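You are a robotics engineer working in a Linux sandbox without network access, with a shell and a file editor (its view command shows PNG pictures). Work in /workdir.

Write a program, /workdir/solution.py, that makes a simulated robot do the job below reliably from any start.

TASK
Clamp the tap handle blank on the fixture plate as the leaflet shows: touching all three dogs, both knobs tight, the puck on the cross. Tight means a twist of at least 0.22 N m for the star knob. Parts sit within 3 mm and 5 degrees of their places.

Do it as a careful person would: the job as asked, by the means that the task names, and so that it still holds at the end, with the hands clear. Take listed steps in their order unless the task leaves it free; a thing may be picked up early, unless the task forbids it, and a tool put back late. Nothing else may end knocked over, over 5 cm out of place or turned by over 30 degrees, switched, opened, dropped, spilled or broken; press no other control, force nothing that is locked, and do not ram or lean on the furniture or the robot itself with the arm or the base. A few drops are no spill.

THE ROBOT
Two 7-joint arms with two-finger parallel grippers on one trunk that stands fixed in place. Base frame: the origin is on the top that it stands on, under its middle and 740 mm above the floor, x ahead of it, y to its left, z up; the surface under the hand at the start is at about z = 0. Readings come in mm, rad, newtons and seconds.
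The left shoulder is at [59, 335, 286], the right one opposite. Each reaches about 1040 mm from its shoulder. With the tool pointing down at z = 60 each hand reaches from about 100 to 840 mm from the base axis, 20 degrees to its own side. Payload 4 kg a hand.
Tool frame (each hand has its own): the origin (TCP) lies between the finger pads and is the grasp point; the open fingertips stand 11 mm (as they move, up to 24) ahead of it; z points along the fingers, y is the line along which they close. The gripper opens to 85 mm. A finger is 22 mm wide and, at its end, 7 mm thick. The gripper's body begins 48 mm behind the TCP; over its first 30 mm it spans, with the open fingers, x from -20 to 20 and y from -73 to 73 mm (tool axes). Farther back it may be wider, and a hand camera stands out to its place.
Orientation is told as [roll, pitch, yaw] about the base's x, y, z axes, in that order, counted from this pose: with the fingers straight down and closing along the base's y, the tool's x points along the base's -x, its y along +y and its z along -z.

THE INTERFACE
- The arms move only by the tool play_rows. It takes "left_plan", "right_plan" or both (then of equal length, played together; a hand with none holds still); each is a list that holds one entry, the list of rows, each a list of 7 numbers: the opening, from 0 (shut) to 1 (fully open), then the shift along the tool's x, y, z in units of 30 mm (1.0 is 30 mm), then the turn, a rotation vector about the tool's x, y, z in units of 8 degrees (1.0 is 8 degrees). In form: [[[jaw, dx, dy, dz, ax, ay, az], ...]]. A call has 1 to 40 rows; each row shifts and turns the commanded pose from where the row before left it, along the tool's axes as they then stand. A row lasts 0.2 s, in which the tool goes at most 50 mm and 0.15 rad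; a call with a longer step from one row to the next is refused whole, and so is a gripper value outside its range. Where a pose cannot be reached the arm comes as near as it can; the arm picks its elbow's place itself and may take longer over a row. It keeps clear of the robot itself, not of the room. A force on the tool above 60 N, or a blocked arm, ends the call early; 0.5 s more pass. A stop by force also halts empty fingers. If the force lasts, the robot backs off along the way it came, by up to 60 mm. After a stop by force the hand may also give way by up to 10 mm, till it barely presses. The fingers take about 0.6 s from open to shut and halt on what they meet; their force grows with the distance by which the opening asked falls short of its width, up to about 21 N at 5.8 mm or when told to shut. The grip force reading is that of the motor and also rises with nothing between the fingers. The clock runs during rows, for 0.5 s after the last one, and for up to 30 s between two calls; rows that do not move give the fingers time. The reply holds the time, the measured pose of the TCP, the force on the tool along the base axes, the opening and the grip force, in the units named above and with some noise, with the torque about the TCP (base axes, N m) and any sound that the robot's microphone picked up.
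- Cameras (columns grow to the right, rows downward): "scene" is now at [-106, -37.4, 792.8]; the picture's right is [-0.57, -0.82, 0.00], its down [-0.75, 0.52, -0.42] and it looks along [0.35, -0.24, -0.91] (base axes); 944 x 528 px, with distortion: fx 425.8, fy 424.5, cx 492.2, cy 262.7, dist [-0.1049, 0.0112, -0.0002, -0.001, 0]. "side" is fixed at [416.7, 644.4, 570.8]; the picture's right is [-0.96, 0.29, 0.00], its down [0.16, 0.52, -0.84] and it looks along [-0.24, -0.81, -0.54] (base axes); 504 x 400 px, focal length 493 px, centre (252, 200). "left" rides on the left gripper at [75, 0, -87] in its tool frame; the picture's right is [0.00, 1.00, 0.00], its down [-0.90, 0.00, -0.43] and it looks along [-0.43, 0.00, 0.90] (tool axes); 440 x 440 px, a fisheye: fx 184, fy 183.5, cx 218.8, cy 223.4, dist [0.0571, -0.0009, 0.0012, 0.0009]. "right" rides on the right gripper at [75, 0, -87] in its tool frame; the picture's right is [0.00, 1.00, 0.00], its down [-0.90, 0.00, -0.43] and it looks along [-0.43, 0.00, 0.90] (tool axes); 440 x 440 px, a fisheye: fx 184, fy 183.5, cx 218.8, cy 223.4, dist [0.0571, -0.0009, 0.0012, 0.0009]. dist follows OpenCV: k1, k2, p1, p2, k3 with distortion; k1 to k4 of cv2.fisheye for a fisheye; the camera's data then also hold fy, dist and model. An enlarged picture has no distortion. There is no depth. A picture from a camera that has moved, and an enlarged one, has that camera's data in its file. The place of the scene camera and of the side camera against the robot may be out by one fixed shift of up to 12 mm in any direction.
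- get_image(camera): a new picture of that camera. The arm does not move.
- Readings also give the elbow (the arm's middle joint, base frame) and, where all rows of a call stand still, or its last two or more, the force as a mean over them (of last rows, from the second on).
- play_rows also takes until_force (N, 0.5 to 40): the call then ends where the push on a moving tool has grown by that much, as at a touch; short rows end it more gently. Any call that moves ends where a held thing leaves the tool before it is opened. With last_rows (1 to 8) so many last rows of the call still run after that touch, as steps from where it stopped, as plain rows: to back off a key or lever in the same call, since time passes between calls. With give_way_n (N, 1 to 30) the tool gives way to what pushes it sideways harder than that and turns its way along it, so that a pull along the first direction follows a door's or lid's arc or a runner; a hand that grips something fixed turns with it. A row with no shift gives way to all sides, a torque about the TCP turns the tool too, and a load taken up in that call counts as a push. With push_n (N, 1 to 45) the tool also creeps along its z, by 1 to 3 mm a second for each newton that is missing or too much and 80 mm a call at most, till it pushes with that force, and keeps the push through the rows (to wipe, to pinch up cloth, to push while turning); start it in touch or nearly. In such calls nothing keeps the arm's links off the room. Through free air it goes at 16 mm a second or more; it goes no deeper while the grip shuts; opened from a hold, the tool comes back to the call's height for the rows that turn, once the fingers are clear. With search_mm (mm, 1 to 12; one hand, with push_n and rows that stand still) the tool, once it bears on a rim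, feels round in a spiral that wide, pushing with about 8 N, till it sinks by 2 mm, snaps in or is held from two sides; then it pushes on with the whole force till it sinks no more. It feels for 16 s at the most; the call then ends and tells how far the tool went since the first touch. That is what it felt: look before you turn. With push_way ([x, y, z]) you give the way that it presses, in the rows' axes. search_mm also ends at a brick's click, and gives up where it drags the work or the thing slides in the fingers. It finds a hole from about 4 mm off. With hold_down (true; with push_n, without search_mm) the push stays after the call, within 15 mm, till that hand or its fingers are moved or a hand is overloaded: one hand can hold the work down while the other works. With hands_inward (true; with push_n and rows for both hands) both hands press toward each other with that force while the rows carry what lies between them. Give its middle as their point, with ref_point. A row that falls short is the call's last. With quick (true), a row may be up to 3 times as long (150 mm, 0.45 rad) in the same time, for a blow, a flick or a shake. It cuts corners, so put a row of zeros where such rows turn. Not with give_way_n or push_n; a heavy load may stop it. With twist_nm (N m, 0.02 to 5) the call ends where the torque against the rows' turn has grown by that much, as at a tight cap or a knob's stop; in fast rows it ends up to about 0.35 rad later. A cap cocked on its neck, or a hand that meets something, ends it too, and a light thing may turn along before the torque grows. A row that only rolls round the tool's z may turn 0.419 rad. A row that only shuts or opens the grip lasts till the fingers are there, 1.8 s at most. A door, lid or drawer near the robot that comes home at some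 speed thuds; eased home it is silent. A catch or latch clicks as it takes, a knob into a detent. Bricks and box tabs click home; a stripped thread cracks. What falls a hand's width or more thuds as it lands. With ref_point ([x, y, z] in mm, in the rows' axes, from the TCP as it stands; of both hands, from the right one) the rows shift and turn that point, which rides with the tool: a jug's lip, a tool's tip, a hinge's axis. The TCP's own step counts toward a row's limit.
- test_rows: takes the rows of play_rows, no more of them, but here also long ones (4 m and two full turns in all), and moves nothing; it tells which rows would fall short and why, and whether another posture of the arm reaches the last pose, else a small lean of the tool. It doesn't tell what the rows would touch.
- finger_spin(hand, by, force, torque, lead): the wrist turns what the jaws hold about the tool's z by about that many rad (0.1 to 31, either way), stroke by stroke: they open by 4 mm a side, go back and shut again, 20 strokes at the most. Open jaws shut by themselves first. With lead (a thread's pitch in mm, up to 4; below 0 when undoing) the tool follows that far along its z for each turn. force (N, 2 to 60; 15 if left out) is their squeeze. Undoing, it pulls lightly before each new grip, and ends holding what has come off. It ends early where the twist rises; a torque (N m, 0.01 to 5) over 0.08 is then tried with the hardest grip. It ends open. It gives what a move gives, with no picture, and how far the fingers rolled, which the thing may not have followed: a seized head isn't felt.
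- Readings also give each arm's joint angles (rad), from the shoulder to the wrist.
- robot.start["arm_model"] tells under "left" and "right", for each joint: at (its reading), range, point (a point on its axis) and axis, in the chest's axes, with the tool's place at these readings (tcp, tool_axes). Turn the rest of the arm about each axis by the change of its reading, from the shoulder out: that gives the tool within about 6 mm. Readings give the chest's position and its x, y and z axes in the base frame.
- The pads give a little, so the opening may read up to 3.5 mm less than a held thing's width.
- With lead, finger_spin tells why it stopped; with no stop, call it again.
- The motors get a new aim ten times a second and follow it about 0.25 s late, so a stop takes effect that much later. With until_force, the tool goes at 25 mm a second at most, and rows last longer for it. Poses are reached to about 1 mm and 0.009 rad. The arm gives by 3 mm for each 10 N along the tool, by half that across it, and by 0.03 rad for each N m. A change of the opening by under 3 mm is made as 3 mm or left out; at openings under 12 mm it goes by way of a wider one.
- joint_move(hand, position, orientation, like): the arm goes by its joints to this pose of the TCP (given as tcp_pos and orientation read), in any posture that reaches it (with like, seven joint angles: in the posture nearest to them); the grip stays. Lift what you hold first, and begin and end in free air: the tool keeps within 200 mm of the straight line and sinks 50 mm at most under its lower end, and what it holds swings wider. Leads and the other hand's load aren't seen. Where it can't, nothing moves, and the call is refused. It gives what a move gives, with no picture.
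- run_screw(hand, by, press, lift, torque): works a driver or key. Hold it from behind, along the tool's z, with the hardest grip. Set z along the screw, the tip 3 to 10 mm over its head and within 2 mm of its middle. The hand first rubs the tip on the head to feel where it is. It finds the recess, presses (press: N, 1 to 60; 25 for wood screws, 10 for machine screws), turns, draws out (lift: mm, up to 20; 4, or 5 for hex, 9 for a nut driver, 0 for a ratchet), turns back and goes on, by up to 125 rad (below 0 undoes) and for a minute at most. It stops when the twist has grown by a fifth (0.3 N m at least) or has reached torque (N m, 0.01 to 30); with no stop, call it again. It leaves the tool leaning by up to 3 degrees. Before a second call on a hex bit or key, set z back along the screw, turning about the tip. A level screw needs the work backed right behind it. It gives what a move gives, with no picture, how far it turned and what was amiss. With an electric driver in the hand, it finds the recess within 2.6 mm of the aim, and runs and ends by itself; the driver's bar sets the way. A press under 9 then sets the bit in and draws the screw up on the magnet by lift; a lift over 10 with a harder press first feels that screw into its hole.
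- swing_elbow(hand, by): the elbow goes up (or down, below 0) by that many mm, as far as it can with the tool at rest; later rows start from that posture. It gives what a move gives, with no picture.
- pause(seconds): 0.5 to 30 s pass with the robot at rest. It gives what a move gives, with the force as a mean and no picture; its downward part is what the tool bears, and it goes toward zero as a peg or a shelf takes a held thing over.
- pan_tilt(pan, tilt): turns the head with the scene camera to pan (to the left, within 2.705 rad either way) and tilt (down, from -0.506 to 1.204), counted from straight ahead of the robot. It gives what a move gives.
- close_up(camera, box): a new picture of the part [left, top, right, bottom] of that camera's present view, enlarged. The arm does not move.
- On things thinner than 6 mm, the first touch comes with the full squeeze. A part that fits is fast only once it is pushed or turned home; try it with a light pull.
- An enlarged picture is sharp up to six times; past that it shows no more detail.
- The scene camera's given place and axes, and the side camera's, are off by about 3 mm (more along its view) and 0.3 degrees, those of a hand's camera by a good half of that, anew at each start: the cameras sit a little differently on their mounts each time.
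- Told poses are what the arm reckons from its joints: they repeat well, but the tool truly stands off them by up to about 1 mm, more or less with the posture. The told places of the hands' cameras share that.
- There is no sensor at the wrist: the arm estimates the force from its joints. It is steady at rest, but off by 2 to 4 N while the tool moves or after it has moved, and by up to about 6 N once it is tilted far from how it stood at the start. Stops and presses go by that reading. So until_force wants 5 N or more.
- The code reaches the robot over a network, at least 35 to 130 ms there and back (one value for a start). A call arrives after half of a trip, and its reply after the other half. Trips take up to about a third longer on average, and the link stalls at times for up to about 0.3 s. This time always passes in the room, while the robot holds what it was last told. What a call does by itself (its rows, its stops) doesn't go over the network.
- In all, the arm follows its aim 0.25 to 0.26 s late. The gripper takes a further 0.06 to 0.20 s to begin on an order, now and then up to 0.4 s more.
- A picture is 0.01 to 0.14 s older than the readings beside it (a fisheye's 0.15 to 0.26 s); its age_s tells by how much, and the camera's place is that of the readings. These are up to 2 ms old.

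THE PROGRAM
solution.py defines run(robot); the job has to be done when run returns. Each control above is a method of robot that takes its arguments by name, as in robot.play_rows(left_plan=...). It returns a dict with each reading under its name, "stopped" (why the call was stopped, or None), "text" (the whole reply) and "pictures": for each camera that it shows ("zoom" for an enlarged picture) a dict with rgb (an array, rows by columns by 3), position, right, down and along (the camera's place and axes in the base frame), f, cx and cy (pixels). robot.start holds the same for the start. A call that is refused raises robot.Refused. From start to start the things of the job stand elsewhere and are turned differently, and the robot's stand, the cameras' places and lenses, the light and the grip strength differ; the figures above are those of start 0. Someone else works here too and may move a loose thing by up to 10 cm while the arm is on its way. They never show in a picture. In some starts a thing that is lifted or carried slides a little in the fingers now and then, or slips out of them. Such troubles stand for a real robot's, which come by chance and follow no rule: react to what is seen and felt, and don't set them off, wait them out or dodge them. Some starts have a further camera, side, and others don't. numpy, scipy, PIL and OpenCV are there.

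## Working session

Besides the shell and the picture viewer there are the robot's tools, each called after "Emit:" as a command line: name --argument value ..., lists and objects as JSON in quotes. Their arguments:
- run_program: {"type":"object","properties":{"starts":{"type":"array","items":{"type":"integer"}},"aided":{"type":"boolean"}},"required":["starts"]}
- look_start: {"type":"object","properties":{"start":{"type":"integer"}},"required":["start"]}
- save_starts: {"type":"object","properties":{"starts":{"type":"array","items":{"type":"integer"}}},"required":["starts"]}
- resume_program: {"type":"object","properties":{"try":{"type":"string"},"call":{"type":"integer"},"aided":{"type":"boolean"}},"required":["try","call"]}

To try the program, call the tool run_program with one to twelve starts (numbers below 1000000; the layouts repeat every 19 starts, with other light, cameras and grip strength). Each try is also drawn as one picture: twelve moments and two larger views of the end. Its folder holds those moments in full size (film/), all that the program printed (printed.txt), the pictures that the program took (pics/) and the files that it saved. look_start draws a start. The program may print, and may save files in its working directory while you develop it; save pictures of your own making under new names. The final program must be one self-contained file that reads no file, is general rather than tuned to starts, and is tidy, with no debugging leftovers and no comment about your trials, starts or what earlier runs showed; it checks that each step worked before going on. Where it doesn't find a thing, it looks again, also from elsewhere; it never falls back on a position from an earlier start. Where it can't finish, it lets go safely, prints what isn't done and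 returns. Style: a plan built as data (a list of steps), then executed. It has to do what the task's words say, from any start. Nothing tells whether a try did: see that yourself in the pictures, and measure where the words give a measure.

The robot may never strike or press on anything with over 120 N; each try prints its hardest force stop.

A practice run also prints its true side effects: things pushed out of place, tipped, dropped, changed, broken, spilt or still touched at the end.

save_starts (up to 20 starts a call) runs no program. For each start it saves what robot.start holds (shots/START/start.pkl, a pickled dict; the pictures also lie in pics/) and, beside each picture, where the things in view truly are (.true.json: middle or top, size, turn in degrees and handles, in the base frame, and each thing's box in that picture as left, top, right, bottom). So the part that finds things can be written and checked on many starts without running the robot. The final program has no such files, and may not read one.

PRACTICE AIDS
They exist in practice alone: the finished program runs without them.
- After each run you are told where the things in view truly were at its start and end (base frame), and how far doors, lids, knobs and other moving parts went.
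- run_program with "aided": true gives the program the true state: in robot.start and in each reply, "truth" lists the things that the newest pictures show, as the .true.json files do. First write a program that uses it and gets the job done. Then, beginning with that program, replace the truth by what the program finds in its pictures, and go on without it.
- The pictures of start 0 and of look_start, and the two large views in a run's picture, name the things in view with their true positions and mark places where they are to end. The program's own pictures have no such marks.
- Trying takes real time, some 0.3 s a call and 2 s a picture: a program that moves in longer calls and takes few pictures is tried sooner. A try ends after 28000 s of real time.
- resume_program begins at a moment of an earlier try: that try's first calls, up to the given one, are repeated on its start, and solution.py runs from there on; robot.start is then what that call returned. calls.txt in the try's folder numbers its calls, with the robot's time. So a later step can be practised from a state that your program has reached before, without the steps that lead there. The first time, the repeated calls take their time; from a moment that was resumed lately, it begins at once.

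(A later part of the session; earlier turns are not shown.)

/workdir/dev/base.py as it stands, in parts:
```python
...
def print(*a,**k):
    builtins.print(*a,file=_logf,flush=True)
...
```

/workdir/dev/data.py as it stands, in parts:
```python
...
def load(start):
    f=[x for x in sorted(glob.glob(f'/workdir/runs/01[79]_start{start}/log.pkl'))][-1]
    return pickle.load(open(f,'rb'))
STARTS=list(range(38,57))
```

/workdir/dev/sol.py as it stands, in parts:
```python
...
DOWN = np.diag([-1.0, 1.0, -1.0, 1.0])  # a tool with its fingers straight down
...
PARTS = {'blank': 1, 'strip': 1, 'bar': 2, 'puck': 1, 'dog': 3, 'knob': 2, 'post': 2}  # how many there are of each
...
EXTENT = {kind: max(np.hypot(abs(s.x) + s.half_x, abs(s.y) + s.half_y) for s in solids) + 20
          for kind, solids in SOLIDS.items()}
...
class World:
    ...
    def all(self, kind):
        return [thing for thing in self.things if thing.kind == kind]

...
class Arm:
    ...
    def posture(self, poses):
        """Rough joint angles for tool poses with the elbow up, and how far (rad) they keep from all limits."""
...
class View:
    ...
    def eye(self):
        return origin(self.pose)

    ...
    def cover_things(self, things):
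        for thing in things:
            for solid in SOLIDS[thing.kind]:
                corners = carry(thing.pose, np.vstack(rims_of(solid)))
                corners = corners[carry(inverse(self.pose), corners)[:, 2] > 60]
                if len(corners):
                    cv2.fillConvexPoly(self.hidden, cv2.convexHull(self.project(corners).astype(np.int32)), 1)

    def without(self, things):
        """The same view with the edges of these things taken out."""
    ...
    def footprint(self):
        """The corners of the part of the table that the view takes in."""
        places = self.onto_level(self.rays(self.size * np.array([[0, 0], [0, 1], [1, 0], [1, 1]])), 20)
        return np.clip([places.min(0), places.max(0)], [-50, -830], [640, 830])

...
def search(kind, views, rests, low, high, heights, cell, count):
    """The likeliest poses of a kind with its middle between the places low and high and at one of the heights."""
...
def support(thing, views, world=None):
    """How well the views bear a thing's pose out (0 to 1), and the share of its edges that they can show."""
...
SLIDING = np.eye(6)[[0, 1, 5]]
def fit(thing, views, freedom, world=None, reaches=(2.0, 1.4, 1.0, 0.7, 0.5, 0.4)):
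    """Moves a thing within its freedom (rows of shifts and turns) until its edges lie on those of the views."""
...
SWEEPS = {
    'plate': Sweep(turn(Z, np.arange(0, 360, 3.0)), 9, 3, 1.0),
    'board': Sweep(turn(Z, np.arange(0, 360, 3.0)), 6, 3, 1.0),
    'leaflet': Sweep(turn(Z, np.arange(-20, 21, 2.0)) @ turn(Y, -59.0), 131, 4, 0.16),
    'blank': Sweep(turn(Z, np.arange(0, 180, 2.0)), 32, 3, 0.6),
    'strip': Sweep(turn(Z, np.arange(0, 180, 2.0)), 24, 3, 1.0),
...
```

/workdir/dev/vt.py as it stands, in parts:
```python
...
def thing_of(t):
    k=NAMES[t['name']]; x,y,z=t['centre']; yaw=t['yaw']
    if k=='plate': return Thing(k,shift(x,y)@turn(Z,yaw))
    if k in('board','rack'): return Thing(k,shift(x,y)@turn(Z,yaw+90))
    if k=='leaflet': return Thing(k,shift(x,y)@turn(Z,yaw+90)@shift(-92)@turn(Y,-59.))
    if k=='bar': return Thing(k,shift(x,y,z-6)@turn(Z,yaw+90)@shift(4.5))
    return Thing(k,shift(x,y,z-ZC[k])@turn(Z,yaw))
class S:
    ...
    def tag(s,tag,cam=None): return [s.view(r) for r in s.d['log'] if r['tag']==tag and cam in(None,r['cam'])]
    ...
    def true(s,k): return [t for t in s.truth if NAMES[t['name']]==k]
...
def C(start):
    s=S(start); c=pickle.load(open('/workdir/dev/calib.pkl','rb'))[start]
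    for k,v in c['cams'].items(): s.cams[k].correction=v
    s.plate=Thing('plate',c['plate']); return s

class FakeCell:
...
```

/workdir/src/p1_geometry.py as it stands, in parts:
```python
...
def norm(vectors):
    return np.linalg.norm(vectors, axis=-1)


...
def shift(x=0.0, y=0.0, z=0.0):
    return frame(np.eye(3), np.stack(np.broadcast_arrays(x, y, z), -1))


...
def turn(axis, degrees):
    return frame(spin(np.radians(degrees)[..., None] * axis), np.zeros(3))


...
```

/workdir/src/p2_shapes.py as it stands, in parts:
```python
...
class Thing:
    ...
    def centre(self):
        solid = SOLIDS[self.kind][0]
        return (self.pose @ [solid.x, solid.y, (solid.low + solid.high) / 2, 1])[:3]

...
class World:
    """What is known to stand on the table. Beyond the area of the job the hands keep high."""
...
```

View /workdir/start0/pics/000_scene.png

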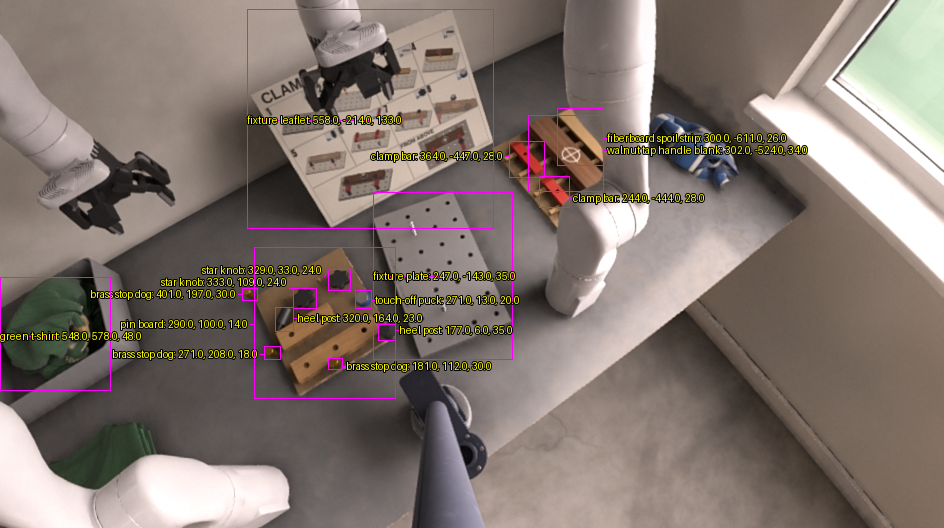

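```bash
cd /workdir && cat dev/c1.py dev/data.py dev/mont.py; python dev/truth.py; ls runs; cat dev/e7.py dev/e8.py dev/e5.py
```

```text
import pickle, sys, time, builtins
np.set_printoptions(precision=2,suppress=True,linewidth=170)
_logf=open('log.txt','a')
def log(*a): builtins.print(*a,file=_logf,flush=True)
LOG=[]; TRUTH={}
class View:
    def __init__(s,camera,pic):
        s.eye=np.array(pic['position']); s.rec=dict(cam=camera.name,pic=pic,carrier=camera.pose,tool=camera.arm.pose if camera.arm else None,tag=None); LOG.append(s.rec)
NAMES={'fixture plate':'plate','brass stop dog':'dog','fiberboard spoil strip':'strip','walnut tap handle blank':'blank','touch-off puck':'puck','heel post':'post','clamp bar':'bar','star knob':'knob','fixture leaflet':'leaflet','pin board':'board','stock board':'rack'}
def thing_of(t):
    k=NAMES[t['name']]; x,y,z=t['centre']; yaw=t['yaw']
    if k=='plate': return Thing(k,shift(x,y)@turn(Z,yaw))
    if k in('board','rack'): return Thing(k,shift(x,y)@turn(Z,yaw+90))
    if k=='leaflet': return Thing(k,shift(x,y)@turn(Z,yaw+90)@shift(-92)@LEAFLET_LEAN)
    if k=='bar': return Thing(k,shift(x,y,z-6)@turn(Z,yaw+90)@shift(5.3))
    return Thing(k,shift(x,y,z-dict(dog=4,post=9,knob=11.5,puck=8,strip=4,blank=12)[k])@turn(Z,yaw))
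def note(r):
    for t in r.get('truth') or []:
        if t['name'] in NAMES: TRUTH[(t['name'],tuple(t['centre']))]=t
def run(robot):
    t0=time.time()
    c=Cell(robot); L,R=c.arms['left'],c.arms['right']
    note(robot.start)
    oc=c.call
    def call(name,**k):
        oc(name,**k); r=c.reply
        for h in('left','right'):
            if h+'_plan' in k:
                a=c.arms[h]; log(f"{r['time_s']:.1f} {time.time()-t0:.0f} {h} rows {len(k[h+'_plan'][0])}",r[h+'_tcp_pos'],a.joints,'canon',a.posture(a.pose)[0],r['stopped'])
    c.call=call
    try:
        c.park(L); c.park(R)
        c.call('pan_tilt',pan=-0.1,tilt=1.2)
        r=robot.get_image(camera='scene'); note(r)
        S=Camera(c,'scene',r['pictures']['scene'])
        LOG.append(dict(cam='scene',pic=r['pictures']['scene'],tag='raw',carrier=S.pose,tool=None))
        S.look([330,-100,0],720).rec['tag']='wide'
        for x in(165,385):
            for y in(220,-130,-480): S.look([x,y,15],235).rec['tag']='tile'
        note(robot.get_image(camera='scene'))
        v=c.view_from_elsewhere(R,np.array([290,-470,20.]),220,height=390); v.rec['tag']='high'
        note(robot.get_image(camera='right'))
        c.world.things=[thing_of(t) for t in TRUTH.values()]; c.world.mark_area()
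        log([t.kind for t in c.world.things],c.world.area)
        plate=c.world.all('plate')[0]
        def close(arm,kinds):
            todo=[t for t in c.world.things if t.kind in kinds]
            while todo:
                t=min(todo,key=lambda t:norm(t.centre-origin(arm.pose))); todo.remove(t)
                hw=140 if t.kind in('strip','blank') else 70 if t.kind=='bar' else 50
                vs=[]
                for i in range(2):
                    try:
                        v=c.view_from_elsewhere(arm,t.centre,hw,vs,height=220 if hw>100 else 180); v.rec['tag']=t.kind; v.rec['at']=t.centre; vs.append(v)
                    except Trouble as e: log('TROUBLE',e,t.kind,t.centre)
        def calib(arm):
            p=origin(plate.pose)+[0,0,18]; az=np.degrees(np.arctan2(*(p-arm.shoulder)[1::-1]))+180
            for dy in(-70,0,70):
                try: c.view_from_elsewhere(arm,p,120,height=200,yaw=az+dy).rec['tag']='calib'
                except Trouble as e: log('TROUBLE',e,'calib',dy)
        close(R,('strip','blank','bar')); calib(R); c.park(R)
        v=c.view_from_elsewhere(L,np.array([290,160,20.]),220,height=390); v.rec['tag']='high'
        close(L,('dog','post','knob','puck')); calib(L)
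    finally:
        pickle.dump(dict(log=LOG,truth=list(TRUTH.values()),start={k:v for k,v in robot.start.items()}),open('log.pkl','wb'))
import pickle,glob,os
def load(start):
    f=[x for x in sorted(glob.glob(f'/workdir/runs/01[79]_start{start}/log.pkl'))][-1]
    return pickle.load(open(f,'rb'))
STARTS=list(range(38,57))
import sys
from PIL import Image, ImageDraw
def mont(files,out,cols=3,w=None,label=True):
    ims=[Image.open(f).convert('RGB') if isinstance(f,str) else Image.fromarray(f) for f in files]
    if w: ims=[i.resize((w,int(i.height*w/i.width)),Image.LANCZOS) for i in ims]
    W=max(i.width for i in ims);H=max(i.height for i in ims)
    rows=(len(ims)+cols-1)//cols
    M=Image.new('RGB',(W*cols,H*rows))
    d=ImageDraw.Draw(M)
    for k,i in enumerate(ims):
        M.paste(i,((k%cols)*W,(k//cols)*H))
        if label and isinstance(files[k],str): d.text(((k%cols)*W+3,(k//cols)*H+3),files[k].split('/')[-1],fill=(255,255,0))
    M.save(out)
if __name__=='__main__':
    mont(sys.argv[4:],sys.argv[1],int(sys.argv[2]),int(sys.argv[3]) or None)
-- 0 [489.8, 236.2, 255.7] [434.6, -151.0, 296.5] [-0.606, 1.136] [-106.   -37.4  792.8]
dog(181,112,30;21) dog(401,197,30;150) dog(271,208,18;-171) bar(244,-444,28;-91) bar(364,-447,28;-91) strip(300,-611,26;-1) leaf(558,-214,133;-91) PL(247,-143,35;168) post(177,6,35;-9) post(320,164,23;40 T90) board(290,100,14;-90) knob(333,109,24;-9) knob(329,33,24;-134) puck(271,13,20;-90) blank(302,-524,34;-1)
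-- 1 [477.1, 407.5, 252.8] [376.2, -1.4, 309.9] [-0.105, 1.201] [-100.1   -6.3  788.8]
dog(207,187,30;-170) dog(319,103,18;-36) dog(133,220,30;78) bar(230,-382,28;-89) bar(350,-381,28;-89) strip(291,-547,26;1) leaf(511,-91,133;-86) PL(220,-100,35;-90) post(170,323,15;39 T100) post(295,229,23;-94 T90) knob(346,173,24;70) knob(279,173,24;-151) puck(282,100,14;-95 T30) blank(290,-460,34;1)
-- 2 [474.5, 387.8, 301.3] [372.5, -53.2, 326.1] [-0.234, 1.148] [-97.1 -15.  792.1]
dog(284,282,30;72) dog(279,244,30;173) dog(269,103,30;-154) bar(259,-376,28;-92) bar(379,-380,28;-92) strip(315,-543,26;-2) leaf(497,-72,133;-86) PL(220,-100,35;-90) post(90,264,11;-93 T90) post(271,145,35;-169) knob(364,263,24;-146) knob(218,136,24;83) puck(322,105,20;-11) blank(317,-456,34;-2)
-- 3 [399.6, 227.1, 342.4] [419.0, -189.5, 329.1] [-0.209, 1.201] [-101.1  -12.6  788.8]
dog(235,293,8;180 T90) dog(413,150,18;43) dog(245,154,30;-118) bar(251,-390,28;-92) bar(371,-393,28;-92) strip(306,-556,26;-2) leaf(570,-167,133;-89) PL(270,-150,35;-90) post(193,258,23;80) post(279,52,35;165) board(290,150,14;-90) knob(426,208,14;49 T48) knob(164,97,12;40 T3) puck(332,40,15;-7 T33) blank(309,-469,34;-2)
-- 4 [480.6, 253.2, 269.4] [438.0, -140.3, 335.8] [-0.332, 1.025] [-89.6 -24.2 800.7]
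dog(413,222,18;-102) dog(332,171,30;-69) dog(366,61,30;-9) bar(247,-375,28;-89) bar(367,-373,28;-89) strip(310,-539,26;1) leaf(568,-98,133;-88) PL(270,-150,35;-90) post(167,201,23;128) post(427,177,14;-74 T66) board(290,150,14;-90) knob(194,261,12;-75 T3) knob(277,59,24;-34) puck(245,193,20;67) blank(308,-452,34;1)
-- 5 [407.4, 213.6, 348.8] [497.8, -218.7, 286.7] [-0.187, 1.07] [-90.2 -13.2 797.4]
dog(262,41,18;-121) dog(220,258,18;22) dog(405,9,8;1 T90) bar(231,-392,28;-90) bar(351,-391,28;-90) strip(292,-557,26;0) leaf(569,-278,133;-93) PL(270,-150,35;-90) post(271,262,15;178 T100) post(404,103,35;166) board(290,150,14;-90) knob(373,228,24;27) knob(386,157,24;-86) puck(314,64,20;33) blank(292,-470,34;0)
-- 6 [475.0, 263.5, 299.2] [437.7, -140.3, 302.8] [-0.424, 1.175] [-103.1  -25.7  790.3]
dog(308,258,18;156) dog(246,191,30;11) dog(340,53,30;-25) bar(249,-399,28;-94) bar(369,-406,28;-94) strip(298,-567,26;-4) leaf(573,-186,133;-89) PL(232,-144,35;-83) post(415,44,23;45) post(193,52,35;7) board(290,150,14;-90) knob(389,216,24;72) knob(401,114,24;-97) puck(290,102,20;100) blank(304,-480,34;-4)
-- 7 [428.9, 165.6, 291.8] [484.6, -246.7, 334.5] [-0.253, 1.127] [-95.8 -16.7 793.4]
dog(123,94,18;117) dog(177,3,18;103) dog(358,167,30;85) bar(173,-460,28;-84) bar(293,-448,28;-84) strip(249,-618,26;6) leaf(486,-123,133;-90) PL(220,-200,35;-90) post(156,221,15;33 T100) post(353,-65,11;174 T90) board(244,108,14;-91) knob(300,170,24;-121) knob(300,31,24;109) puck(214,65,20;107) blank(241,-532,34;6)
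-- 8 [411.5, 505.9, 314.2] [373.2, 45.2, 292.7] [-0.175, 1.103] [-92.7 -11.9 795. ]
dog(268,141,18;80) dog(160,214,13;-78 T106) dog(169,346,18;-98) bar(235,-290,28;-91) bar(355,-292,28;-91) strip(293,-456,26;-1) leaf(569,26,133;-89) PL(232,-108,35;176) post(242,272,31;20 T43) post(197,139,15;39 T100) board(290,250,14;-90) knob(360,300,24;90) knob(390,169,24;-85) puck(364,359,15;80 T38) blank(294,-369,34;-1)
-- 9 [416.4, 468.8, 302.5] [375.2, -15.3, 263.5] [-0.278, 1.183] [-100.8  -16.8  789.7]
dog(246,235,30;-98) dog(263,349,30;93) dog(312,189,30;-41) bar(266,-333,28;-90) bar(386,-334,28;-90) strip(325,-498,26;0) leaf(560,-50,133;-90) PL(266,-75,35;-26) post(317,246,35;-98) post(244,168,35;126) board(290,250,14;-90) knob(367,325,24;-45) knob(388,225,24;-75) puck(206,357,16;81 T44) blank(325,-411,34;0)
-- 10 [415.9, 196.2, 343.1] [444.7, -118.4, 245.5] [-0.489, 1.114] [-100.4  -31.6  794.2]
dog(240,176,30;-84) dog(180,62,30;-179) dog(265,112,30;128) bar(236,-379,28;-88) bar(356,-376,28;-88) strip(300,-542,26;2) leaf(574,-94,133;-92) PL(265,-97,35;170) post(265,26,11;71 T90) post(167,101,23;19) board(290,150,14;-90) knob(369,219,24;76) knob(384,144,24;149) puck(346,55,20;-170) blank(297,-455,34;2)
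-- 11 [380.0, 258.8, 334.7] [446.4, -108.3, 280.7] [-0.115, 1.201] [-100.2   -6.9  788.8]
dog(288,42,18;-178) dog(244,174,27;101 T50) dog(224,256,18;56) bar(246,-382,28;-94) bar(366,-390,28;-94) strip(295,-551,26;-4) leaf(567,-93,133;-94) PL(270,-150,35;-90) post(249,36,14;17 T99) post(166,241,23;53) board(290,150,14;-90) knob(353,219,24;-97) knob(378,40,18;-91 T55) puck(390,121,20;-55) blank(301,-464,34;-4)
-- 12 [355.0, 516.8, 350.2] [375.0, 20.9, 331.7] [-0.255, 1.178] [-99.8 -15.7 790.1]
dog(168,268,18;111) dog(321,200,30;86) dog(349,157,30;-46) bar(279,-323,28;-90) bar(399,-322,28;-90) strip(339,-488,26;0) leaf(573,-2,133;-92) PL(252,-29,35;-166) post(288,106,11;15 T90) post(203,347,35;79) board(290,250,14;-90) knob(396,328,24;-6) knob(373,222,24;162) puck(307,360,15;132 T35) blank(339,-401,34;0)
-- 13 [431.8, 157.8, 305.8] [480.5, -254.0, 255.5] [-0.297, 1.089] [-93.6 -20.3 796. ]
dog(157,140,18;70) dog(231,178,30;99) dog(264,23,30;170) bar(245,-443,28;-90) bar(365,-443,28;-90) strip(304,-608,26;0) leaf(553,-98,133;-92) PL(270,-200,35;-90) post(234,132,31;-15 T43) post(188,192,23;-33) board(285,92,14;-86) knob(382,189,24;180) knob(357,66,24;94) puck(366,5,20;170) blank(304,-521,34;0)
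-- 14 [410.3, 439.2, 335.7] [374.3, -36.6, 315.9] [-0.131, 1.134] [-94.8  -8.6 792.8]
dog(184,353,30;92) dog(243,290,27;-20 T50) dog(133,228,8;-96 T90) bar(221,-297,28;-82) bar(340,-281,28;-82) strip(303,-452,26;8) leaf(570,-15,133;-90) PL(268,-79,35;164) post(455,248,11;85 T90) post(138,209,11;85 T90) board(286,248,14;-94) knob(392,321,24;-12) knob(357,189,24;-145) puck(279,140,16;-82 T40) blank(291,-366,34;8)
-- 15 [435.4, 148.1, 292.1] [423.1, -180.2, 340.5] [-0.616, 1.161] [-108.1  -36.8  791.2]
dog(264,188,30;13) dog(116,31,18;-74) dog(217,4,30;-101) bar(198,-452,28;-97) bar(318,-466,28;-97) strip(238,-623,26;-7) leaf(518,-145,133;-93) PL(220,-200,35;-90) post(210,211,15;-11 T100) post(166,196,35;107) board(240,100,14;-90) knob(326,212,12;-126 T3) knob(337,73,24;150) puck(257,20,20;8) blank(248,-537,34;-7)
-- 16 [443.3, 122.7, 305.9] [425.0, -174.9, 346.8] [-0.508, 1.201] [-107.4  -29.2  788.8]
dog(287,19,30;-143) dog(193,-8,18;140) dog(211,26,30;59) bar(200,-440,28;-90) bar(320,-440,28;-90) strip(260,-605,26;0) leaf(502,-162,133;-94) PL(220,-200,35;-90) post(180,91,35;-139) post(291,163,35;172) board(225,100,14;-88) knob(260,103,24;178) knob(351,95,12;-174 T3) puck(352,7,16;43 T38) blank(260,-518,34;0)
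-- 17 [437.0, 323.3, 335.7] [376.5, 1.7, 280.6] [-0.482, 1.073] [-97.4 -32.7 797. ]
dog(194,83,22;156 T72) dog(343,110,30;-63) dog(264,180,30;32) bar(250,-376,28;-90) bar(370,-375,28;-90) strip(311,-540,26;0) leaf(495,-67,133;-91) PL(184,-91,35;-90) post(278,244,35;-58) post(94,140,11;91 T90) board(246,189,14;-88) knob(349,231,24;94) knob(317,162,24;92) puck(220,147,20;12) blank(310,-453,34;0)
-- 18 [429.5, 333.4, 352.7] [456.7, -54.2, 264.5] [-0.223, 1.04] [-88.6 -16.2 799.5]
dog(169,242,18;7) dog(160,174,13;102 T107) dog(246,192,30;-72) bar(232,-336,28;-91) bar(352,-337,28;-91) strip(289,-502,26;-1) leaf(568,-43,133;-88) PL(270,-100,35;-90) post(200,296,35;-66) post(333,121,35;-147) board(290,200,14;-90) knob(418,115,12;66 T3) knob(321,177,24;-90) puck(278,74,14;-12 T121) blank(291,-415,34;-1)
002_start0
003_start7
004_start0
005_start2
006_start16
007_start16
008_start16
009_start16
010_start16
011_start16
012_start16
013_start16
014_start19
015_start19
015_start21
016_start21
017_start38
017_start39
017_start40
017_start41
017_start42
017_start43
017_start44
017_start45
017_start46
017_start47
019_start40
019_start48
019_start49
019_start50
019_start51
019_start52
019_start53
019_start54
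019_start55
019_start56
def run(robot):
    x=X(robot); x.jaw['left']=0; h='left'
    def T():
        t=[t for t in x.r['truth'] if 'knob' in t['name'] and t['centre'][1]<-200]
        r=x.r
        print(r['time_s'],r[h+'_tcp_pos'],r[h+'_orientation'],'F',r[h+'_wrist_force'],'T',r[h+'_ft_torque'],'w',r[h+'_width'],r['stopped'],[(a['centre'],a['yaw'],a['tilt'],a['foot_top_z']) for a in t],{k:v for k,v in r.items() if 'sound' in k or 'hear' in k})
    robot.get_image(camera='left')
    a=np.radians(20)/np.radians(8)
    for i in range(12):
        x.play(h,[[0,0,0,0,0,0,a]]*6,twist_nm=0.3); T()
        if x.r['stopped']: break
        x.play(h,[[50/85,0,0,0,0,0,0]]); T()
        x.play(h,[[50/85,0,0,0,0,0,-a]]*6)
        z=[t for t in robot.get_image(camera='left')['truth'] if 'knob' in t['name'] and t['centre'][1]<-200][0]['foot_top_z'][0]
        x.move(h,[200,-290,z+12+tip(38)],jaw=50/85)
        x.play(h,[[0,0,0,0,0,0,0]]); T()
    print(x.r['text'])
    x.play(h,[[0,0,0,0,0,0,0]]*3); T()
    x.play(h,[[0,0,0,0,0,0,.3]]*10,twist_nm=0.3); T()
    x.play(h,[[0,0,0,0,0,0,0]]*3); T()
    x.play(h,[[50/85,0,0,0,0,0,0]]); T()
def run(robot):
    x=X(robot); x.jaw['left']=0; h='left'
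    def T(tag=''):
        t=[t for t in x.r['truth'] if ('knob' in t['name'] or 'bar' in t['name']) and abs(t['centre'][1]-x.pose(h)[0][1])<30]
        r=x.r
        print(tag,r['time_s'],r[h+'_tcp_pos'],r[h+'_orientation'][2],'F',r[h+'_wrist_force'],'T',r[h+'_ft_torque'][2],r.get('left_mean torque'),'w',r[h+'_width'],(r['stopped'] or '')[:90],[(a['centre'],a['yaw'],a['tilt']) for a in t],{k:v for k,v in r.items() if 'sound' in k or 'hear' in k or 'micro' in k})
    robot.get_image(camera='left')
    a=23.9/8; o=50/85
    x.play(h,[[0,0,0,0,0,0,a]]*5); 
    for i in range(10):
        x.play(h,[[o,0,0,0,0,0,0]]+[[o,0,0,0,0,0,-3*.999]]*10+[[0,0,0,0,0,0,0]]); T('regrip')
        x.play(h,[[0,0,0,1.25*24/360/30,0,0,3*.999]]*10,twist_nm=0.25); T('turn')
        if x.r['stopped']: break
    x.play(h,[[0,0,0,0,0,0,0]]*3); T(); print(x.r['text'])
    for tq in (0.2,0.3):
        x.play(h,[[0,0,0,0,0,0,.15]]*20,twist_nm=tq); T('slow')
        x.play(h,[[0,0,0,0,0,0,0]]*3); T()
    x.play(h,[[o,0,0,0,0,0,0]]); T('open')
    x.play(h,[[0,0,0,0,0,0,0]]); T('shut')
    x.play(h,[[0,0,0,0,0,0,.15]]*20,twist_nm=.4); T('slow')
    x.play(h,[[o,0,0,0,0,0,0]]); T('open')
    x.jaw[h]=o
    x.move(h,[200,-290,160]); R=Rz(186)@R0
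    x.move(h,[250,-100,160],R); x.move(h,[351,95,140],R); x.move(h,[351,95,12+tip(38)],R); x.grip(h,0); x.move(h,[351,95,140],R); x.move(h,[200,-110,140],R)
    x.fine(h,[202,-110,70+12+tip(38)+3],R); robot.get_image(camera='left')
    x.move(h,[202,-110,60+12+tip(38)],R,step=2,until_force=6); T('off 2')
    x.play(h,[[0,0,0,0,0,0,0]]*3,push_n=6,search_mm=3); T('search'); x.say(h)
    x.play(h,[[0,0,0,0,0,0,a]]*5,push_n=5); T('turn')
    x.play(h,[[0,0,0,-.1,0,0,0]]*2,until_force=6); T('pull')
def run(robot):
    x=X(robot); x.jaw['left']=0
    def PL(u,v,z): return np.array([220+v,-200-u,z],float)
    Z=np.array([0,0,1.])
    x.jaw['left']=38/85
    x.go('right',[200,-700,300],Rz(-150)@R0)
    h='left'; R=Rz(23)@Ry(16)@Rz(180)@R0
    g=np.array([291,163,12+14+10])-R[:,2]*tip(22)
    x.go(h,g+Z*90,R); x.move(h,g,R); x.grip(h,0); x.move(h,g+Z*90,R)
    g=PL(90,-65,18+10)-R[:,2]*tip(22)
    x.go(h,g+Z*90,R); x.fine(h,g+Z*17,R)
    x.move(h,g-Z*4,R,step=3,until_force=6); x.say(h)
    if x.pose(h)[0][2]>g[2]+6: x.play(h,[[0,0,0,0,0,0,0]]*3,push_n=10,search_mm=4,push_way=[float(v) for v in R.T@-Z]); x.say(h)
    x.grip(h,32); x.move(h,g+Z*90,R); x.go(h,[330,100,200],Rz(180)@R0)
    h='right'
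    def bar(c,u,lean):
        Rp=Ry(lean)@R0
        g=np.array([c[0]-3,c[1],22+2+11*np.sin(np.radians(abs(lean)))])-Rp[:,2]*tip(24)
        x.go(h,g+Z*70,Rp); x.grip(h,40); x.move(h,g,Rp); x.grip(h,0); x.say(h); x.move(h,g+Z*100,Rp); x.zoom(h,x.pose(h)[0]+Rp[:,2]*20,60,'heldbar')
        g2=g+PL(u,-20,50)-np.array([c[0]+5.3,c[1],22])
        x.go(h,g2+Z*70,Rp); x.fine(h,g2+Z*23,Rp); x.zoom(h,PL(u,-20,70),50,'overstud'); x.move(h,g2-Z*3,Rp,step=3,until_force=6); x.say(h)
        if x.pose(h)[0][2]>g2[2]+8:
            x.play(h,[[0,0,0,0,0,0,0]]*3,push_n=10,search_mm=4,push_way=[float(v) for v in Rp.T@-Z]); x.say(h)
        x.grip(h,36); x.move(h,g2+Z*70,Rp); x.zoom(h,PL(u,-20,60),80,'put')
    bar([201,-440],90,28); bar([321,-440],-90,10)
    x.go('right',[200,-700,300],Rz(-150)@R0)
    h='left'
    R=Rz(180)@R0
    x.move(h,[260,103,140],R,jaw=56/85); x.zoom(h,[260,103,30],45,'knob'); x.move(h,[260,103,12+12+tip(38)],R); x.grip(h,0); x.say(h); x.move(h,[260,103,140],R); x.zoom(h,[260,103,120],50,'heldknob')
    x.move(h,PL(90,-20,140),R); x.zoom('side',PL(90,-20,110),42,'knobside')
    x.fine(h,PL(90,-20,70+12+tip(38)+3),R); x.zoom('scene',PL(90,-20,75),80,'knobside')
    x.move(h,PL(90,-20,60+12+tip(38)),R,step=2,until_force=6); x.say(h)
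    x.zoom('scene',PL(90,-20,75),80,'knobside')
    for i in range(3):
        x.r=robot.finger_spin(hand=h,by=12,force=20,torque=0.3,lead=1.25); x.say(h)
        x.zoom('scene',PL(90,-20,75),80,'knobside')
    print(x.truth('knob',h)); print(x.truth('bar',h))
    x.save()
```

```bash
cd /workdir/dev && cat > t13.py <<'EOF'
from vt import *
import sys
def scored(kind, views, gap):
    sweep, found = SWEEPS[kind], []
    for view in views:
        low, high = view.footprint()
        counts = np.ceil((high - low) / (sweep.window * view.eye[2])).astype(int)
        for index in np.ndindex(*counts):
            first, last = (low + (high - low) * (np.array(index) + side) / counts for side in (0, 1))
            found += search(kind, [view], sweep.rests, first, last, [sweep.height], sweep.cell, PARTS.get(kind, 1))
    guesses = []
    for score, pose in sorted(found, key=lambda item: -item[0]):
        guess = Thing(kind, pose)
        if len(guesses) < 8 and all(norm(guess.centre - other.centre) > gap for _,other in guesses):
            guesses.append((score,guess))
    return guesses
for st in STARTS[int(sys.argv[1])::2]:
    s=C(st); wide=s.tag('wide'); tiles=s.tag('tile'); t0=time.time()
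    body=FakeCell(s.d['start']).body(None)
    for v in wide+tiles: v.cover_things(body)
    T=thing_of(s.true('leaflet')[0]); o=[]
    for sc,g in scored('leaflet',wide,30)[:6]:
        fit(g,wide,SLIDING,None,(10,8,5,3,2,1.4)); o.append(f"{sc:.2f}/{support(g,wide)[0]:.2f}/{norm(g.centre-T.centre):.0f}")
    print(st,'leaf',*o,round(time.time()-t0,1))
    W=World([s.plate,T]+[thing_of(t) for t in s.true('board')])
    for v in wide+tiles: v.cover_things([T])
    for name,vs in(('wide',wide),('high',s.tag('high','right'))):
        o=[]; t0=time.time()
        for k in('blank','strip','bar'):
            o.append('| '+k)
            for sc,g in scored(k,[v.without(W.things) for v in vs],EXTENT[k]/2)[:PARTS[k]+2]:
                ok=min(norm(g.centre[:2]-np.array(t['centre'][:2])) for t in s.true(k))<25
                o.append(f"{sc:.2f}{'*' if ok else ''}")
        print('   ',name,*o,round(time.time()-t0,1),flush=True)
EOF
(python t13.py 0 > o0.txt & python t13.py 1 > o1.txt; wait; cat o0.txt o1.txt); python - <<'EOF'
import json
t=json.load(open('/workdir/shots/3/pics/000_scene.true.json'))
print(t.keys()); 
for x in t['things'][:3]: print(x)
for k in t:
    if k!='things': print(k,str(t[k])[:1500])
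EOF
```

```text
38 leaf 0.40/0.43/466 0.36/0.44/354 0.36/0.37/385 0.34/0.22/358 0.34/0.71/2 0.33/0.22/264 3.5
    wide | blank 0.19* 0.07 0.07 | strip 0.25 0.21 0.18 | bar 0.42* 0.36* 0.36 0.05 2.7
    high | blank 0.59* 0.06 0.02 | strip 0.55* 0.27 0.27 | bar 0.52* 0.51* 0.33 0.18 2.1
40 leaf 0.47/0.58/2 0.39/0.13/72 0.37/0.19/272 0.37/0.36/278 0.34/0.19/290 0.34/0.17/326 3.5
    wide | blank 0.32* 0.10 0.07 | strip 0.32 0.27 0.20 | bar 0.52* 0.46* 0.27 0.08 2.5
    high | blank 0.46* 0.14 0.10 | strip 0.65* 0.45 0.36 | bar 0.55* 0.52* 0.35 0.11 2.0
42 leaf 0.32/0.70/1 0.31/0.28/355 0.30/0.19/365 0.30/0.31/381 0.30/0.17/249 0.30/0.17/294 3.5
    wide | blank 0.32* 0.04 0.04 | strip 0.26 0.25 0.13 | bar 0.49* 0.49* 0.33 0.08 2.9
    high | blank 0.44* 0.09 0.05 | strip 0.64* 0.40 0.30 | bar 0.51* 0.51* 0.15 0.09 2.2
44 leaf 0.34/0.38/464 0.34/0.70/2 0.33/0.32/352 0.33/0.25/330 0.31/0.28/368 0.29/0.19/145 3.8
    wide | blank 0.19* 0.08 0.05 | strip 0.24 0.24 0.13 | bar 0.50* 0.46* 0.37 0.07 2.7
    high | blank 0.51* 0.11 0.02 | strip 0.64* 0.27 0.26 | bar 0.52* 0.46* 0.28 0.11 2.0
46 leaf 0.32/0.68/4 0.31/0.31/331 0.30/0.11/375 0.30/0.30/354 0.29/0.39/482 0.28/0.41/438 3.7
    wide | blank 0.53* -0.01 -0.02 | strip 0.31 0.26 0.19 | bar 0.54* 0.45* 0.30 0.11 2.7
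    high | blank 0.54* 0.05 0.00 | strip 0.62* 0.37 0.24 | bar 0.54* 0.53* 0.24 0.10 2.0
48 leaf 0.34/0.30/360 0.34/0.69/3 0.33/0.22/373 0.33/0.31/369 0.32/0.37/372 0.32/0.30/358 3.7
    wide | blank 0.28* 0.06 -0.00 | strip 0.27 0.23 0.15 | bar 0.49* 0.47* 0.33 0.09 2.4
    high | blank 0.44* 0.22 0.07 | strip 0.62* 0.39 0.25 | bar 0.47* 0.44* 0.28 0.07 2.0
50 leaf 0.38/0.41/386 0.31/0.68/3 0.31/0.30/367 0.30/0.39/436 0.29/0.16/374 0.29/0.29/354 3.2
    wide | blank 0.49* 0.06 0.03 | strip 0.54* 0.28 0.27 | bar 0.54* 0.48* 0.35 0.13 2.6
    high | blank 0.43* 0.28 0.05 | strip 0.69* 0.26 0.17 | bar 0.48* 0.40 0.31* 0.16 2.2
52 leaf 0.38/0.43/434 0.35/0.31/366 0.33/0.29/360 0.33/0.69/1 0.31/0.50/436 0.31/0.22/370 3.5
    wide | blank 0.41* 0.00 -0.02 | strip 0.25* 0.25 0.21 | bar 0.49* 0.46* 0.31 0.12 2.6
    high | blank 0.55* 0.02 0.01 | strip 0.62* 0.26 0.24 | bar 0.50* 0.41* 0.31 0.10 2.0
54 leaf 0.42/0.33/60 0.35/0.32/351 0.32/0.23/333 0.31/0.30/391 0.31/0.32/449 0.31/0.67/3 3.7
    wide | blank 0.10* 0.06 0.05 | strip 0.22 0.18 0.13 | bar 0.51* 0.35 0.10 0.07 2.8
    high | blank 0.45* 0.08 0.06 | strip 0.47* 0.30 0.26 | bar 0.55* 0.43* 0.26 0.25 2.1
56 leaf 0.35/0.29/356 0.34/0.28/362 0.34/0.42/425 0.33/0.70/4 0.31/0.29/364 0.28/0.27/369 3.8
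    wide | blank 0.36* 0.00 0.00 | strip 0.28 0.22 0.10 | bar 0.48* 0.48* 0.30 0.08 2.7
    high | blank 0.52* 0.20 0.07 | strip 0.61* 0.31 0.28 | bar 0.55* 0.53* 0.35 0.12 2.2
39 leaf 0.48/0.56/3 0.38/0.32/332 0.35/0.29/106 0.34/0.40/438 0.33/0.28/285 0.32/0.14/353 3.8
    wide | blank 0.22* 0.14 0.10 | strip 0.24 0.23 0.21 | bar 0.53* 0.52* 0.34 0.07 2.5
    high | blank 0.42* 0.12 0.09 | strip 0.68* 0.39 0.33 | bar 0.54* 0.49* 0.25 0.14 2.0
41 leaf 0.37/0.38/453 0.35/0.38/5 0.32/0.13/270 0.32/0.35/384 0.31/0.20/290 0.31/0.49/11 3.4
    wide | blank 0.31* 0.10 0.08 | strip 0.28 0.24 0.15 | bar 0.48* 0.47* 0.34 0.07 2.6
    high | blank 0.41* 0.06 -0.01 | strip 0.67* 0.23 0.23 | bar 0.51* 0.51* 0.30 0.16 2.0
43 leaf 0.42/0.48/483 0.35/0.42/539 0.35/0.77/2 0.34/0.39/425 0.31/0.30/196 0.30/0.34/372 3.6
    wide | blank 0.21* 0.15 0.10 | strip 0.28 0.26 0.14 | bar 0.56* 0.49* 0.35 0.11 2.6
    high | blank 0.47* 0.26 0.17 | strip 0.61* 0.26 0.21 | bar 0.57* 0.56* 0.39 0.13 2.1
45 leaf 0.39/0.57/3 0.34/0.19/257 0.34/0.26/374 0.33/0.14/270 0.33/0.26/280 0.32/0.30/338 3.6
    wide | blank 0.06 0.03* -0.01 | strip 0.18 0.15 0.12 | bar 0.48* 0.10 0.07 0.07 2.7
    high | blank 0.53* 0.08 0.08 | strip 0.51* 0.42 0.25 | bar 0.40* 0.39* 0.15 0.12 2.0
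47 leaf 0.38/0.46/439 0.36/0.33/351 0.33/0.68/2 0.32/0.25/377 0.32/0.31/366 0.32/0.33/354 3.6
    wide | blank 0.47* 0.06 0.02 | strip 0.34* 0.31 0.22 | bar 0.45* 0.44* 0.29 0.10 2.6
    high | blank 0.43* 0.19 0.02 | strip 0.66* 0.28 0.19 | bar 0.51* 0.39* 0.35 0.19 2.0
49 leaf 0.34/0.69/1 0.32/0.28/184 0.32/0.34/374 0.32/0.28/308 0.31/0.36/448 0.31/0.35/359 3.6
    wide | blank 0.24* 0.05 0.03 | strip 0.28 0.25 0.15 | bar 0.51* 0.49* 0.37 0.08 2.7
    high | blank 0.44* 0.12 0.01 | strip 0.64* 0.24 0.21 | bar 0.52* 0.50* 0.31 0.12 1.9
51 leaf 0.33/0.68/3 0.32/0.34/350 0.32/0.42/412 0.30/0.33/445 0.29/0.27/357 0.29/0.24/181 3.4
    wide | blank 0.23* 0.09 -0.00 | strip 0.25* 0.23 0.18 | bar 0.51* 0.37* 0.36 0.12 2.8
    high | blank 0.58* 0.06 0.05 | strip 0.63* 0.27 0.23 | bar 0.51* 0.45* 0.30 0.14 2.0
53 leaf 0.36/0.40/351 0.35/0.34/402 0.34/0.21/344 0.34/0.68/2 0.33/0.13/38 0.33/0.36/451 3.5
    wide | blank 0.00 -0.02 -0.02* | strip 0.18 0.18 0.13 | bar 0.35* 0.22 0.07 0.02 2.6
    high | blank 0.55* 0.08 -0.01 | strip 0.56* 0.28 0.22 | bar 0.43* 0.42* 0.15 0.11 2.1
55 leaf 0.48/0.68/4 0.38/0.24/333 0.36/0.21/326 0.35/0.37/276 0.33/0.31/338 0.33/0.32/216 4.0
    wide | blank 0.24* 0.06 0.04 | strip 0.28 0.27 0.20 | bar 0.48* 0.48* 0.29 0.05 2.9
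    high | blank 0.53* 0.19 0.07 | strip 0.70* 0.39 0.25 | bar 0.61* 0.56* 0.38 0.15 2.1
dict_keys(['time_s', 'things'])
{'name': 'fixture plate', 'centre': [270.0, -150.0, 35.0], 'size': [320.0, 180.0, 70.0], 'yaw': -90.0, 'tilt': 0, 'foot_top_z': [0.0, 70.0], 'box': [434, 167, 615, 282]}
{'name': 'brass stop dog', 'centre': [235.0, 293.0, 8.0], 'size': [16.0, 16.0, 36.0], 'yaw': 180.0, 'tilt': 90, 'foot_top_z': [-3.0, 19.0], 'box': [286, 279, 307, 290]}
{'name': 'brass stop dog', 'centre': [413.0, 150.0, 18.0], 'size': [16.0, 16.0, 36.0], 'yaw': 43.0, 'tilt': 0, 'foot_top_z': [0.0, 36.0], 'box': [355, 178, 366, 192]}
time_s 0.0
```

```bash
cd /workdir/dev && cat > t14.py <<'EOF'
from vt import *
import sys
def scored(kind, views, gap, window, x0, rests, cell):
    sweep, found = SWEEPS[kind], []
    for view in views:
        low, high = view.footprint(); low[0]=x0; low[1]=max(low[1],-500); high[1]=min(high[1],400)
        counts = np.ceil((high - low) / (window * view.eye[2])).astype(int)
        for index in np.ndindex(*counts):
            first, last = (low + (high - low) * (np.array(index) + side) / counts for side in (0, 1))
            found += search(kind, [view], rests, first, last, [sweep.height], cell, 2)
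    guesses = []
    for score, pose in sorted(found, key=lambda item: -item[0]):
        guess = Thing(kind, pose)
        if len(guesses) < 8 and all(norm(guess.centre - other.centre) > gap for _,other in guesses):
            guesses.append((score,guess))
    return guesses
for st in STARTS[int(sys.argv[1])::2]:
    s=C(st); wide=s.tag('wide'); 
    body=FakeCell(s.d['start']).body(None)
    for v in wide: v.cover_things(body)
    T=thing_of(s.true('leaflet')[0])
    wide=[v.without([s.plate]+[thing_of(t) for t in s.true('board')]) for v in wide]
    for win,cell in((0.12,4),(0.1,3)):
        o=[];t0=time.time()
        for sc,g in scored('leaflet',wide,15,win,420,turn(Z, np.arange(-20, 21, 2.0)) @ turn(Y, -59.0),cell)[:6]:
            fit(g,wide,SLIDING,None,(10,8,6,5,4,3,2,1.4)); o.append(f"{sc:.2f}/{support(g,wide)[0]:.2f}/{norm(g.centre-T.centre):.0f}")
        print(st,'leaf',*o,round(time.time()-t0,1))
EOF
(python t14.py 0 > o0.txt & python t14.py 1 > o1.txt; wait; cat o0.txt o1.txt)
```

```text
38 leaf 0.33/0.71/2 0.27/0.62/12 0.27/0.64/3 0.24/0.71/2 0.24/0.47/213 0.23/0.43/107 1.3
38 leaf 0.37/0.71/2 0.32/0.62/12 0.28/0.71/2 0.24/0.36/58 0.23/0.47/213 0.22/0.41/422 1.9
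40 leaf 0.49/0.58/2 0.38/0.26/106 0.36/0.58/2 0.34/0.28/59 0.34/0.35/59 0.32/0.58/2 1.3
40 leaf 0.49/0.58/2 0.35/0.20/208 0.34/0.58/2 0.33/0.35/59 0.33/0.33/45 0.31/0.26/106 2.1
42 leaf 0.36/0.70/1 0.31/0.50/2 0.25/0.33/212 0.24/0.31/11 0.23/0.39/408 0.21/0.38/407 1.2
42 leaf 0.33/0.70/1 0.29/0.70/1 0.23/0.44/210 0.22/0.33/212 0.22/0.41/108 0.22/0.57/13 2.0
44 leaf 0.36/0.70/2 0.32/0.70/2 0.25/0.70/2 0.23/0.42/210 0.22/0.41/108 0.21/0.22/18 1.3
44 leaf 0.34/0.70/2 0.26/0.70/2 0.24/0.38/9 0.24/0.41/108 0.23/0.31/11 0.23/0.70/2 2.0
46 leaf 0.33/0.68/4 0.29/0.68/4 0.24/0.37/415 0.23/0.46/416 0.23/0.23/220 0.22/0.21/420 1.4
46 leaf 0.32/0.68/4 0.29/0.68/4 0.25/0.68/4 0.24/0.68/4 0.23/0.46/416 0.20/0.12/95 2.2
48 leaf 0.34/0.69/3 0.28/0.61/13 0.22/0.38/208 0.21/0.36/410 0.21/0.45/424 0.20/0.36/411 1.3
48 leaf 0.36/0.69/3 0.28/0.69/3 0.23/0.43/208 0.21/0.37/411 0.21/0.44/426 0.21/0.23/420 2.2
50 leaf 0.33/0.68/3 0.29/0.68/3 0.22/0.39/427 0.21/0.30/416 0.20/0.36/419 0.20/0.39/427 1.3
50 leaf 0.33/0.68/3 0.29/0.63/3 0.23/0.27/210 0.22/0.42/209 0.22/0.39/427 0.21/0.39/211 2.2
52 leaf 0.35/0.69/1 0.34/0.69/1 0.23/0.45/209 0.23/0.43/418 0.22/0.23/407 0.22/0.34/414 1.3
52 leaf 0.35/0.69/1 0.28/0.69/1 0.23/0.40/210 0.22/0.23/409 0.20/0.40/427 0.20/0.35/415 2.1
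54 leaf 0.36/0.67/3 0.36/0.33/59 0.31/0.27/10 0.30/0.32/61 0.27/0.67/3 0.25/0.67/3 1.4
54 leaf 0.37/0.67/3 0.31/0.34/59 0.26/0.54/11 0.26/0.29/209 0.23/0.21/210 0.22/0.43/424 2.2
56 leaf 0.31/0.70/4 0.30/0.70/4 0.28/0.70/4 0.26/0.70/4 0.24/0.44/412 0.23/0.43/211 1.5
56 leaf 0.31/0.70/4 0.28/0.38/9 0.26/0.70/4 0.26/0.70/4 0.23/0.43/207 0.22/0.44/412 2.5
39 leaf 0.50/0.56/3 0.35/0.34/47 0.34/0.30/109 0.34/0.20/211 0.33/0.29/106 0.32/0.32/58 1.3
39 leaf 0.50/0.56/3 0.35/0.20/211 0.32/0.30/109 0.32/0.34/47 0.31/0.19/141 0.29/0.30/60 2.1
41 leaf 0.35/0.71/1 0.31/0.71/1 0.29/0.62/12 0.25/0.40/11 0.24/0.33/214 0.23/0.42/110 1.2
41 leaf 0.34/0.71/1 0.28/0.71/1 0.23/0.45/215 0.22/0.31/11 0.22/0.42/110 0.21/0.39/419 1.9
43 leaf 0.37/0.77/2 0.32/0.72/12 0.28/0.77/2 0.24/0.32/217 0.23/0.42/37 0.22/0.36/99 1.3
43 leaf 0.35/0.77/2 0.30/0.77/2 0.26/0.77/2 0.24/0.72/12 0.24/0.32/217 0.23/0.21/55 2.3
45 leaf 0.48/0.57/3 0.34/0.24/109 0.34/0.57/3 0.32/0.21/72 0.31/0.17/133 0.31/0.17/210 1.4
45 leaf 0.42/0.57/3 0.34/0.24/109 0.31/0.15/32 0.30/0.27/70 0.30/0.17/210 0.30/0.18/151 2.2
47 leaf 0.35/0.68/2 0.27/0.57/13 0.27/0.45/208 0.25/0.47/423 0.25/0.68/2 0.23/0.34/410 1.5
47 leaf 0.32/0.68/2 0.26/0.47/423 0.25/0.53/13 0.25/0.68/2 0.23/0.45/208 0.22/0.47/423 2.3
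49 leaf 0.36/0.69/1 0.31/0.39/7 0.23/0.64/12 0.22/0.50/209 0.22/0.23/416 0.22/0.43/424 1.5
49 leaf 0.34/0.69/1 0.30/0.64/12 0.23/0.42/214 0.21/0.35/415 0.20/0.25/416 0.20/0.33/312 2.2
51 leaf 0.35/0.68/3 0.24/0.68/3 0.24/0.23/81 0.23/0.32/62 0.23/0.20/82 0.23/0.25/407 1.5
51 leaf 0.36/0.68/3 0.24/0.45/211 0.23/0.28/64 0.22/0.25/407 0.22/0.42/434 0.22/0.21/78 2.3
53 leaf 0.35/0.68/2 0.34/0.16/23 0.32/0.68/2 0.32/0.36/59 0.30/0.33/60 0.28/0.68/2 1.5
53 leaf 0.33/0.68/2 0.30/0.36/59 0.29/0.68/2 0.28/0.33/60 0.25/0.15/35 0.24/0.24/86 2.3
55 leaf 0.45/0.68/4 0.34/0.68/4 0.33/0.24/213 0.33/0.68/4 0.32/0.38/48 0.32/0.32/107 1.4
55 leaf 0.43/0.68/4 0.32/0.68/4 0.30/0.68/4 0.30/0.31/111 0.30/0.38/48 0.29/0.68/4 2.2
```

```bash
cd /workdir/dev && python - <<'EOF'
from vt import *
s=C(38); m=s.d['start']['arm_model']['left']; print(np.array(m['range'])); print(s.d['start'].keys())
for r in s.d['log'][:12]: print(r['tag'],r['cam'],r['pic']['rgb'].shape,r['pic']['f'])
c=FakeCell(s.d['start']); a=c.arms['left']; print(a.lengths,a.shoulder,a.joints)
for yaw in range(0,360,30):
    p=shift(200,-290,100)@turn(Z,yaw)@DOWN; print(yaw,*a.posture(p), c.arms['right'].posture(p)[1])
EOF
tail -40 ../runs/013_start16/printed.txt | cut -c1-600
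```

```text
[[-3.05  3.05]
 [-2.2   2.2 ]
 [-3.05  3.05]
 [ 0.03  2.53]
 [-3.05  3.05]
 [-2.04  2.04]
 [-3.05  3.05]]
dict_keys(['stopped', 'text', 'time_s', 'left_tcp_pos', 'left_orientation', 'left_wrist_force', 'left_ft_torque', 'left_width', 'left_finger_force', 'left_joint angles', 'left_elbow', 'right_tcp_pos', 'right_orientation', 'right_wrist_force', 'right_ft_torque', 'right_width', 'right_finger_force', 'right_joint angles', 'right_elbow', 'chest position', 'chest axes', 'head pan, tilt', 'truth', 'pictures', 'arm_model'])
raw scene (528, 944, 3) 482.9
wide scene (523, 944, 3) 571.5
tile scene (523, 944, 3) 1527.9
tile scene (523, 944, 3) 1611.3
tile scene (523, 944, 3) 1454.4
tile scene (523, 944, 3) 1669.5
tile scene (523, 944, 3) 1745.1
tile scene (523, 944, 3) 1597.1
high right (440, 440, 3) 415.9
strip right (440, 440, 3) 351.4
strip right (440, 440, 3) 319.1
blank right (440, 440, 3) 352.1
[420.83 314.41 309.5 ] [ 59.77 329.82 285.7 ] [-1.05  0.08  0.    1.69 -0.    1.38  0.01]
0 [ 1.35  0.96 -0.    1.    0.    1.18  1.79] 0.6489222338840389 -0.1707169622074498
30 [ 1.35  0.96 -0.    1.    0.    1.18  1.27] 0.6489222338840389 -0.1707169622074498
60 [ 1.35  0.96 -0.    1.    0.    1.18  0.75] 0.6489222338840389 -0.1707169622074498
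90 [ 1.35  0.96 -0.    1.    0.    1.18  0.22] 0.6489222338840389 -0.1707169622074498
120 [ 1.35  0.96 -0.    1.   -0.    1.18 -0.3 ] 0.6489222338840389 -0.1707169622074498
150 [ 1.35  0.96 -0.    1.   -0.    1.18 -0.82] 0.6489222338840389 -0.1707169622074498
180 [ 1.35  0.96 -0.    1.   -0.    1.18 -1.35] 0.6489222338840389 -0.1707169622074498
210 [ 1.35  0.96 -0.    1.   -0.    1.18 -1.87] 0.6489222338840389 -0.1707169622074498
240 [ 1.35  0.96 -0.    1.   -0.    1.18 -2.4 ] 0.40857024414367427 -0.1707169622074498
270 [ 1.35  0.96 -0.    1.   -0.    1.18 -2.92] -0.11503996674486938 -0.1707169622074498
300 [ 1.35  0.96 -0.    1.    0.    1.18  2.84] -0.03587264022809178 -0.1707169622074498
330 [ 1.35  0.96 -0.    1.    0.    1.18  2.32] 0.4877386636622041 -0.1707169622074498
```

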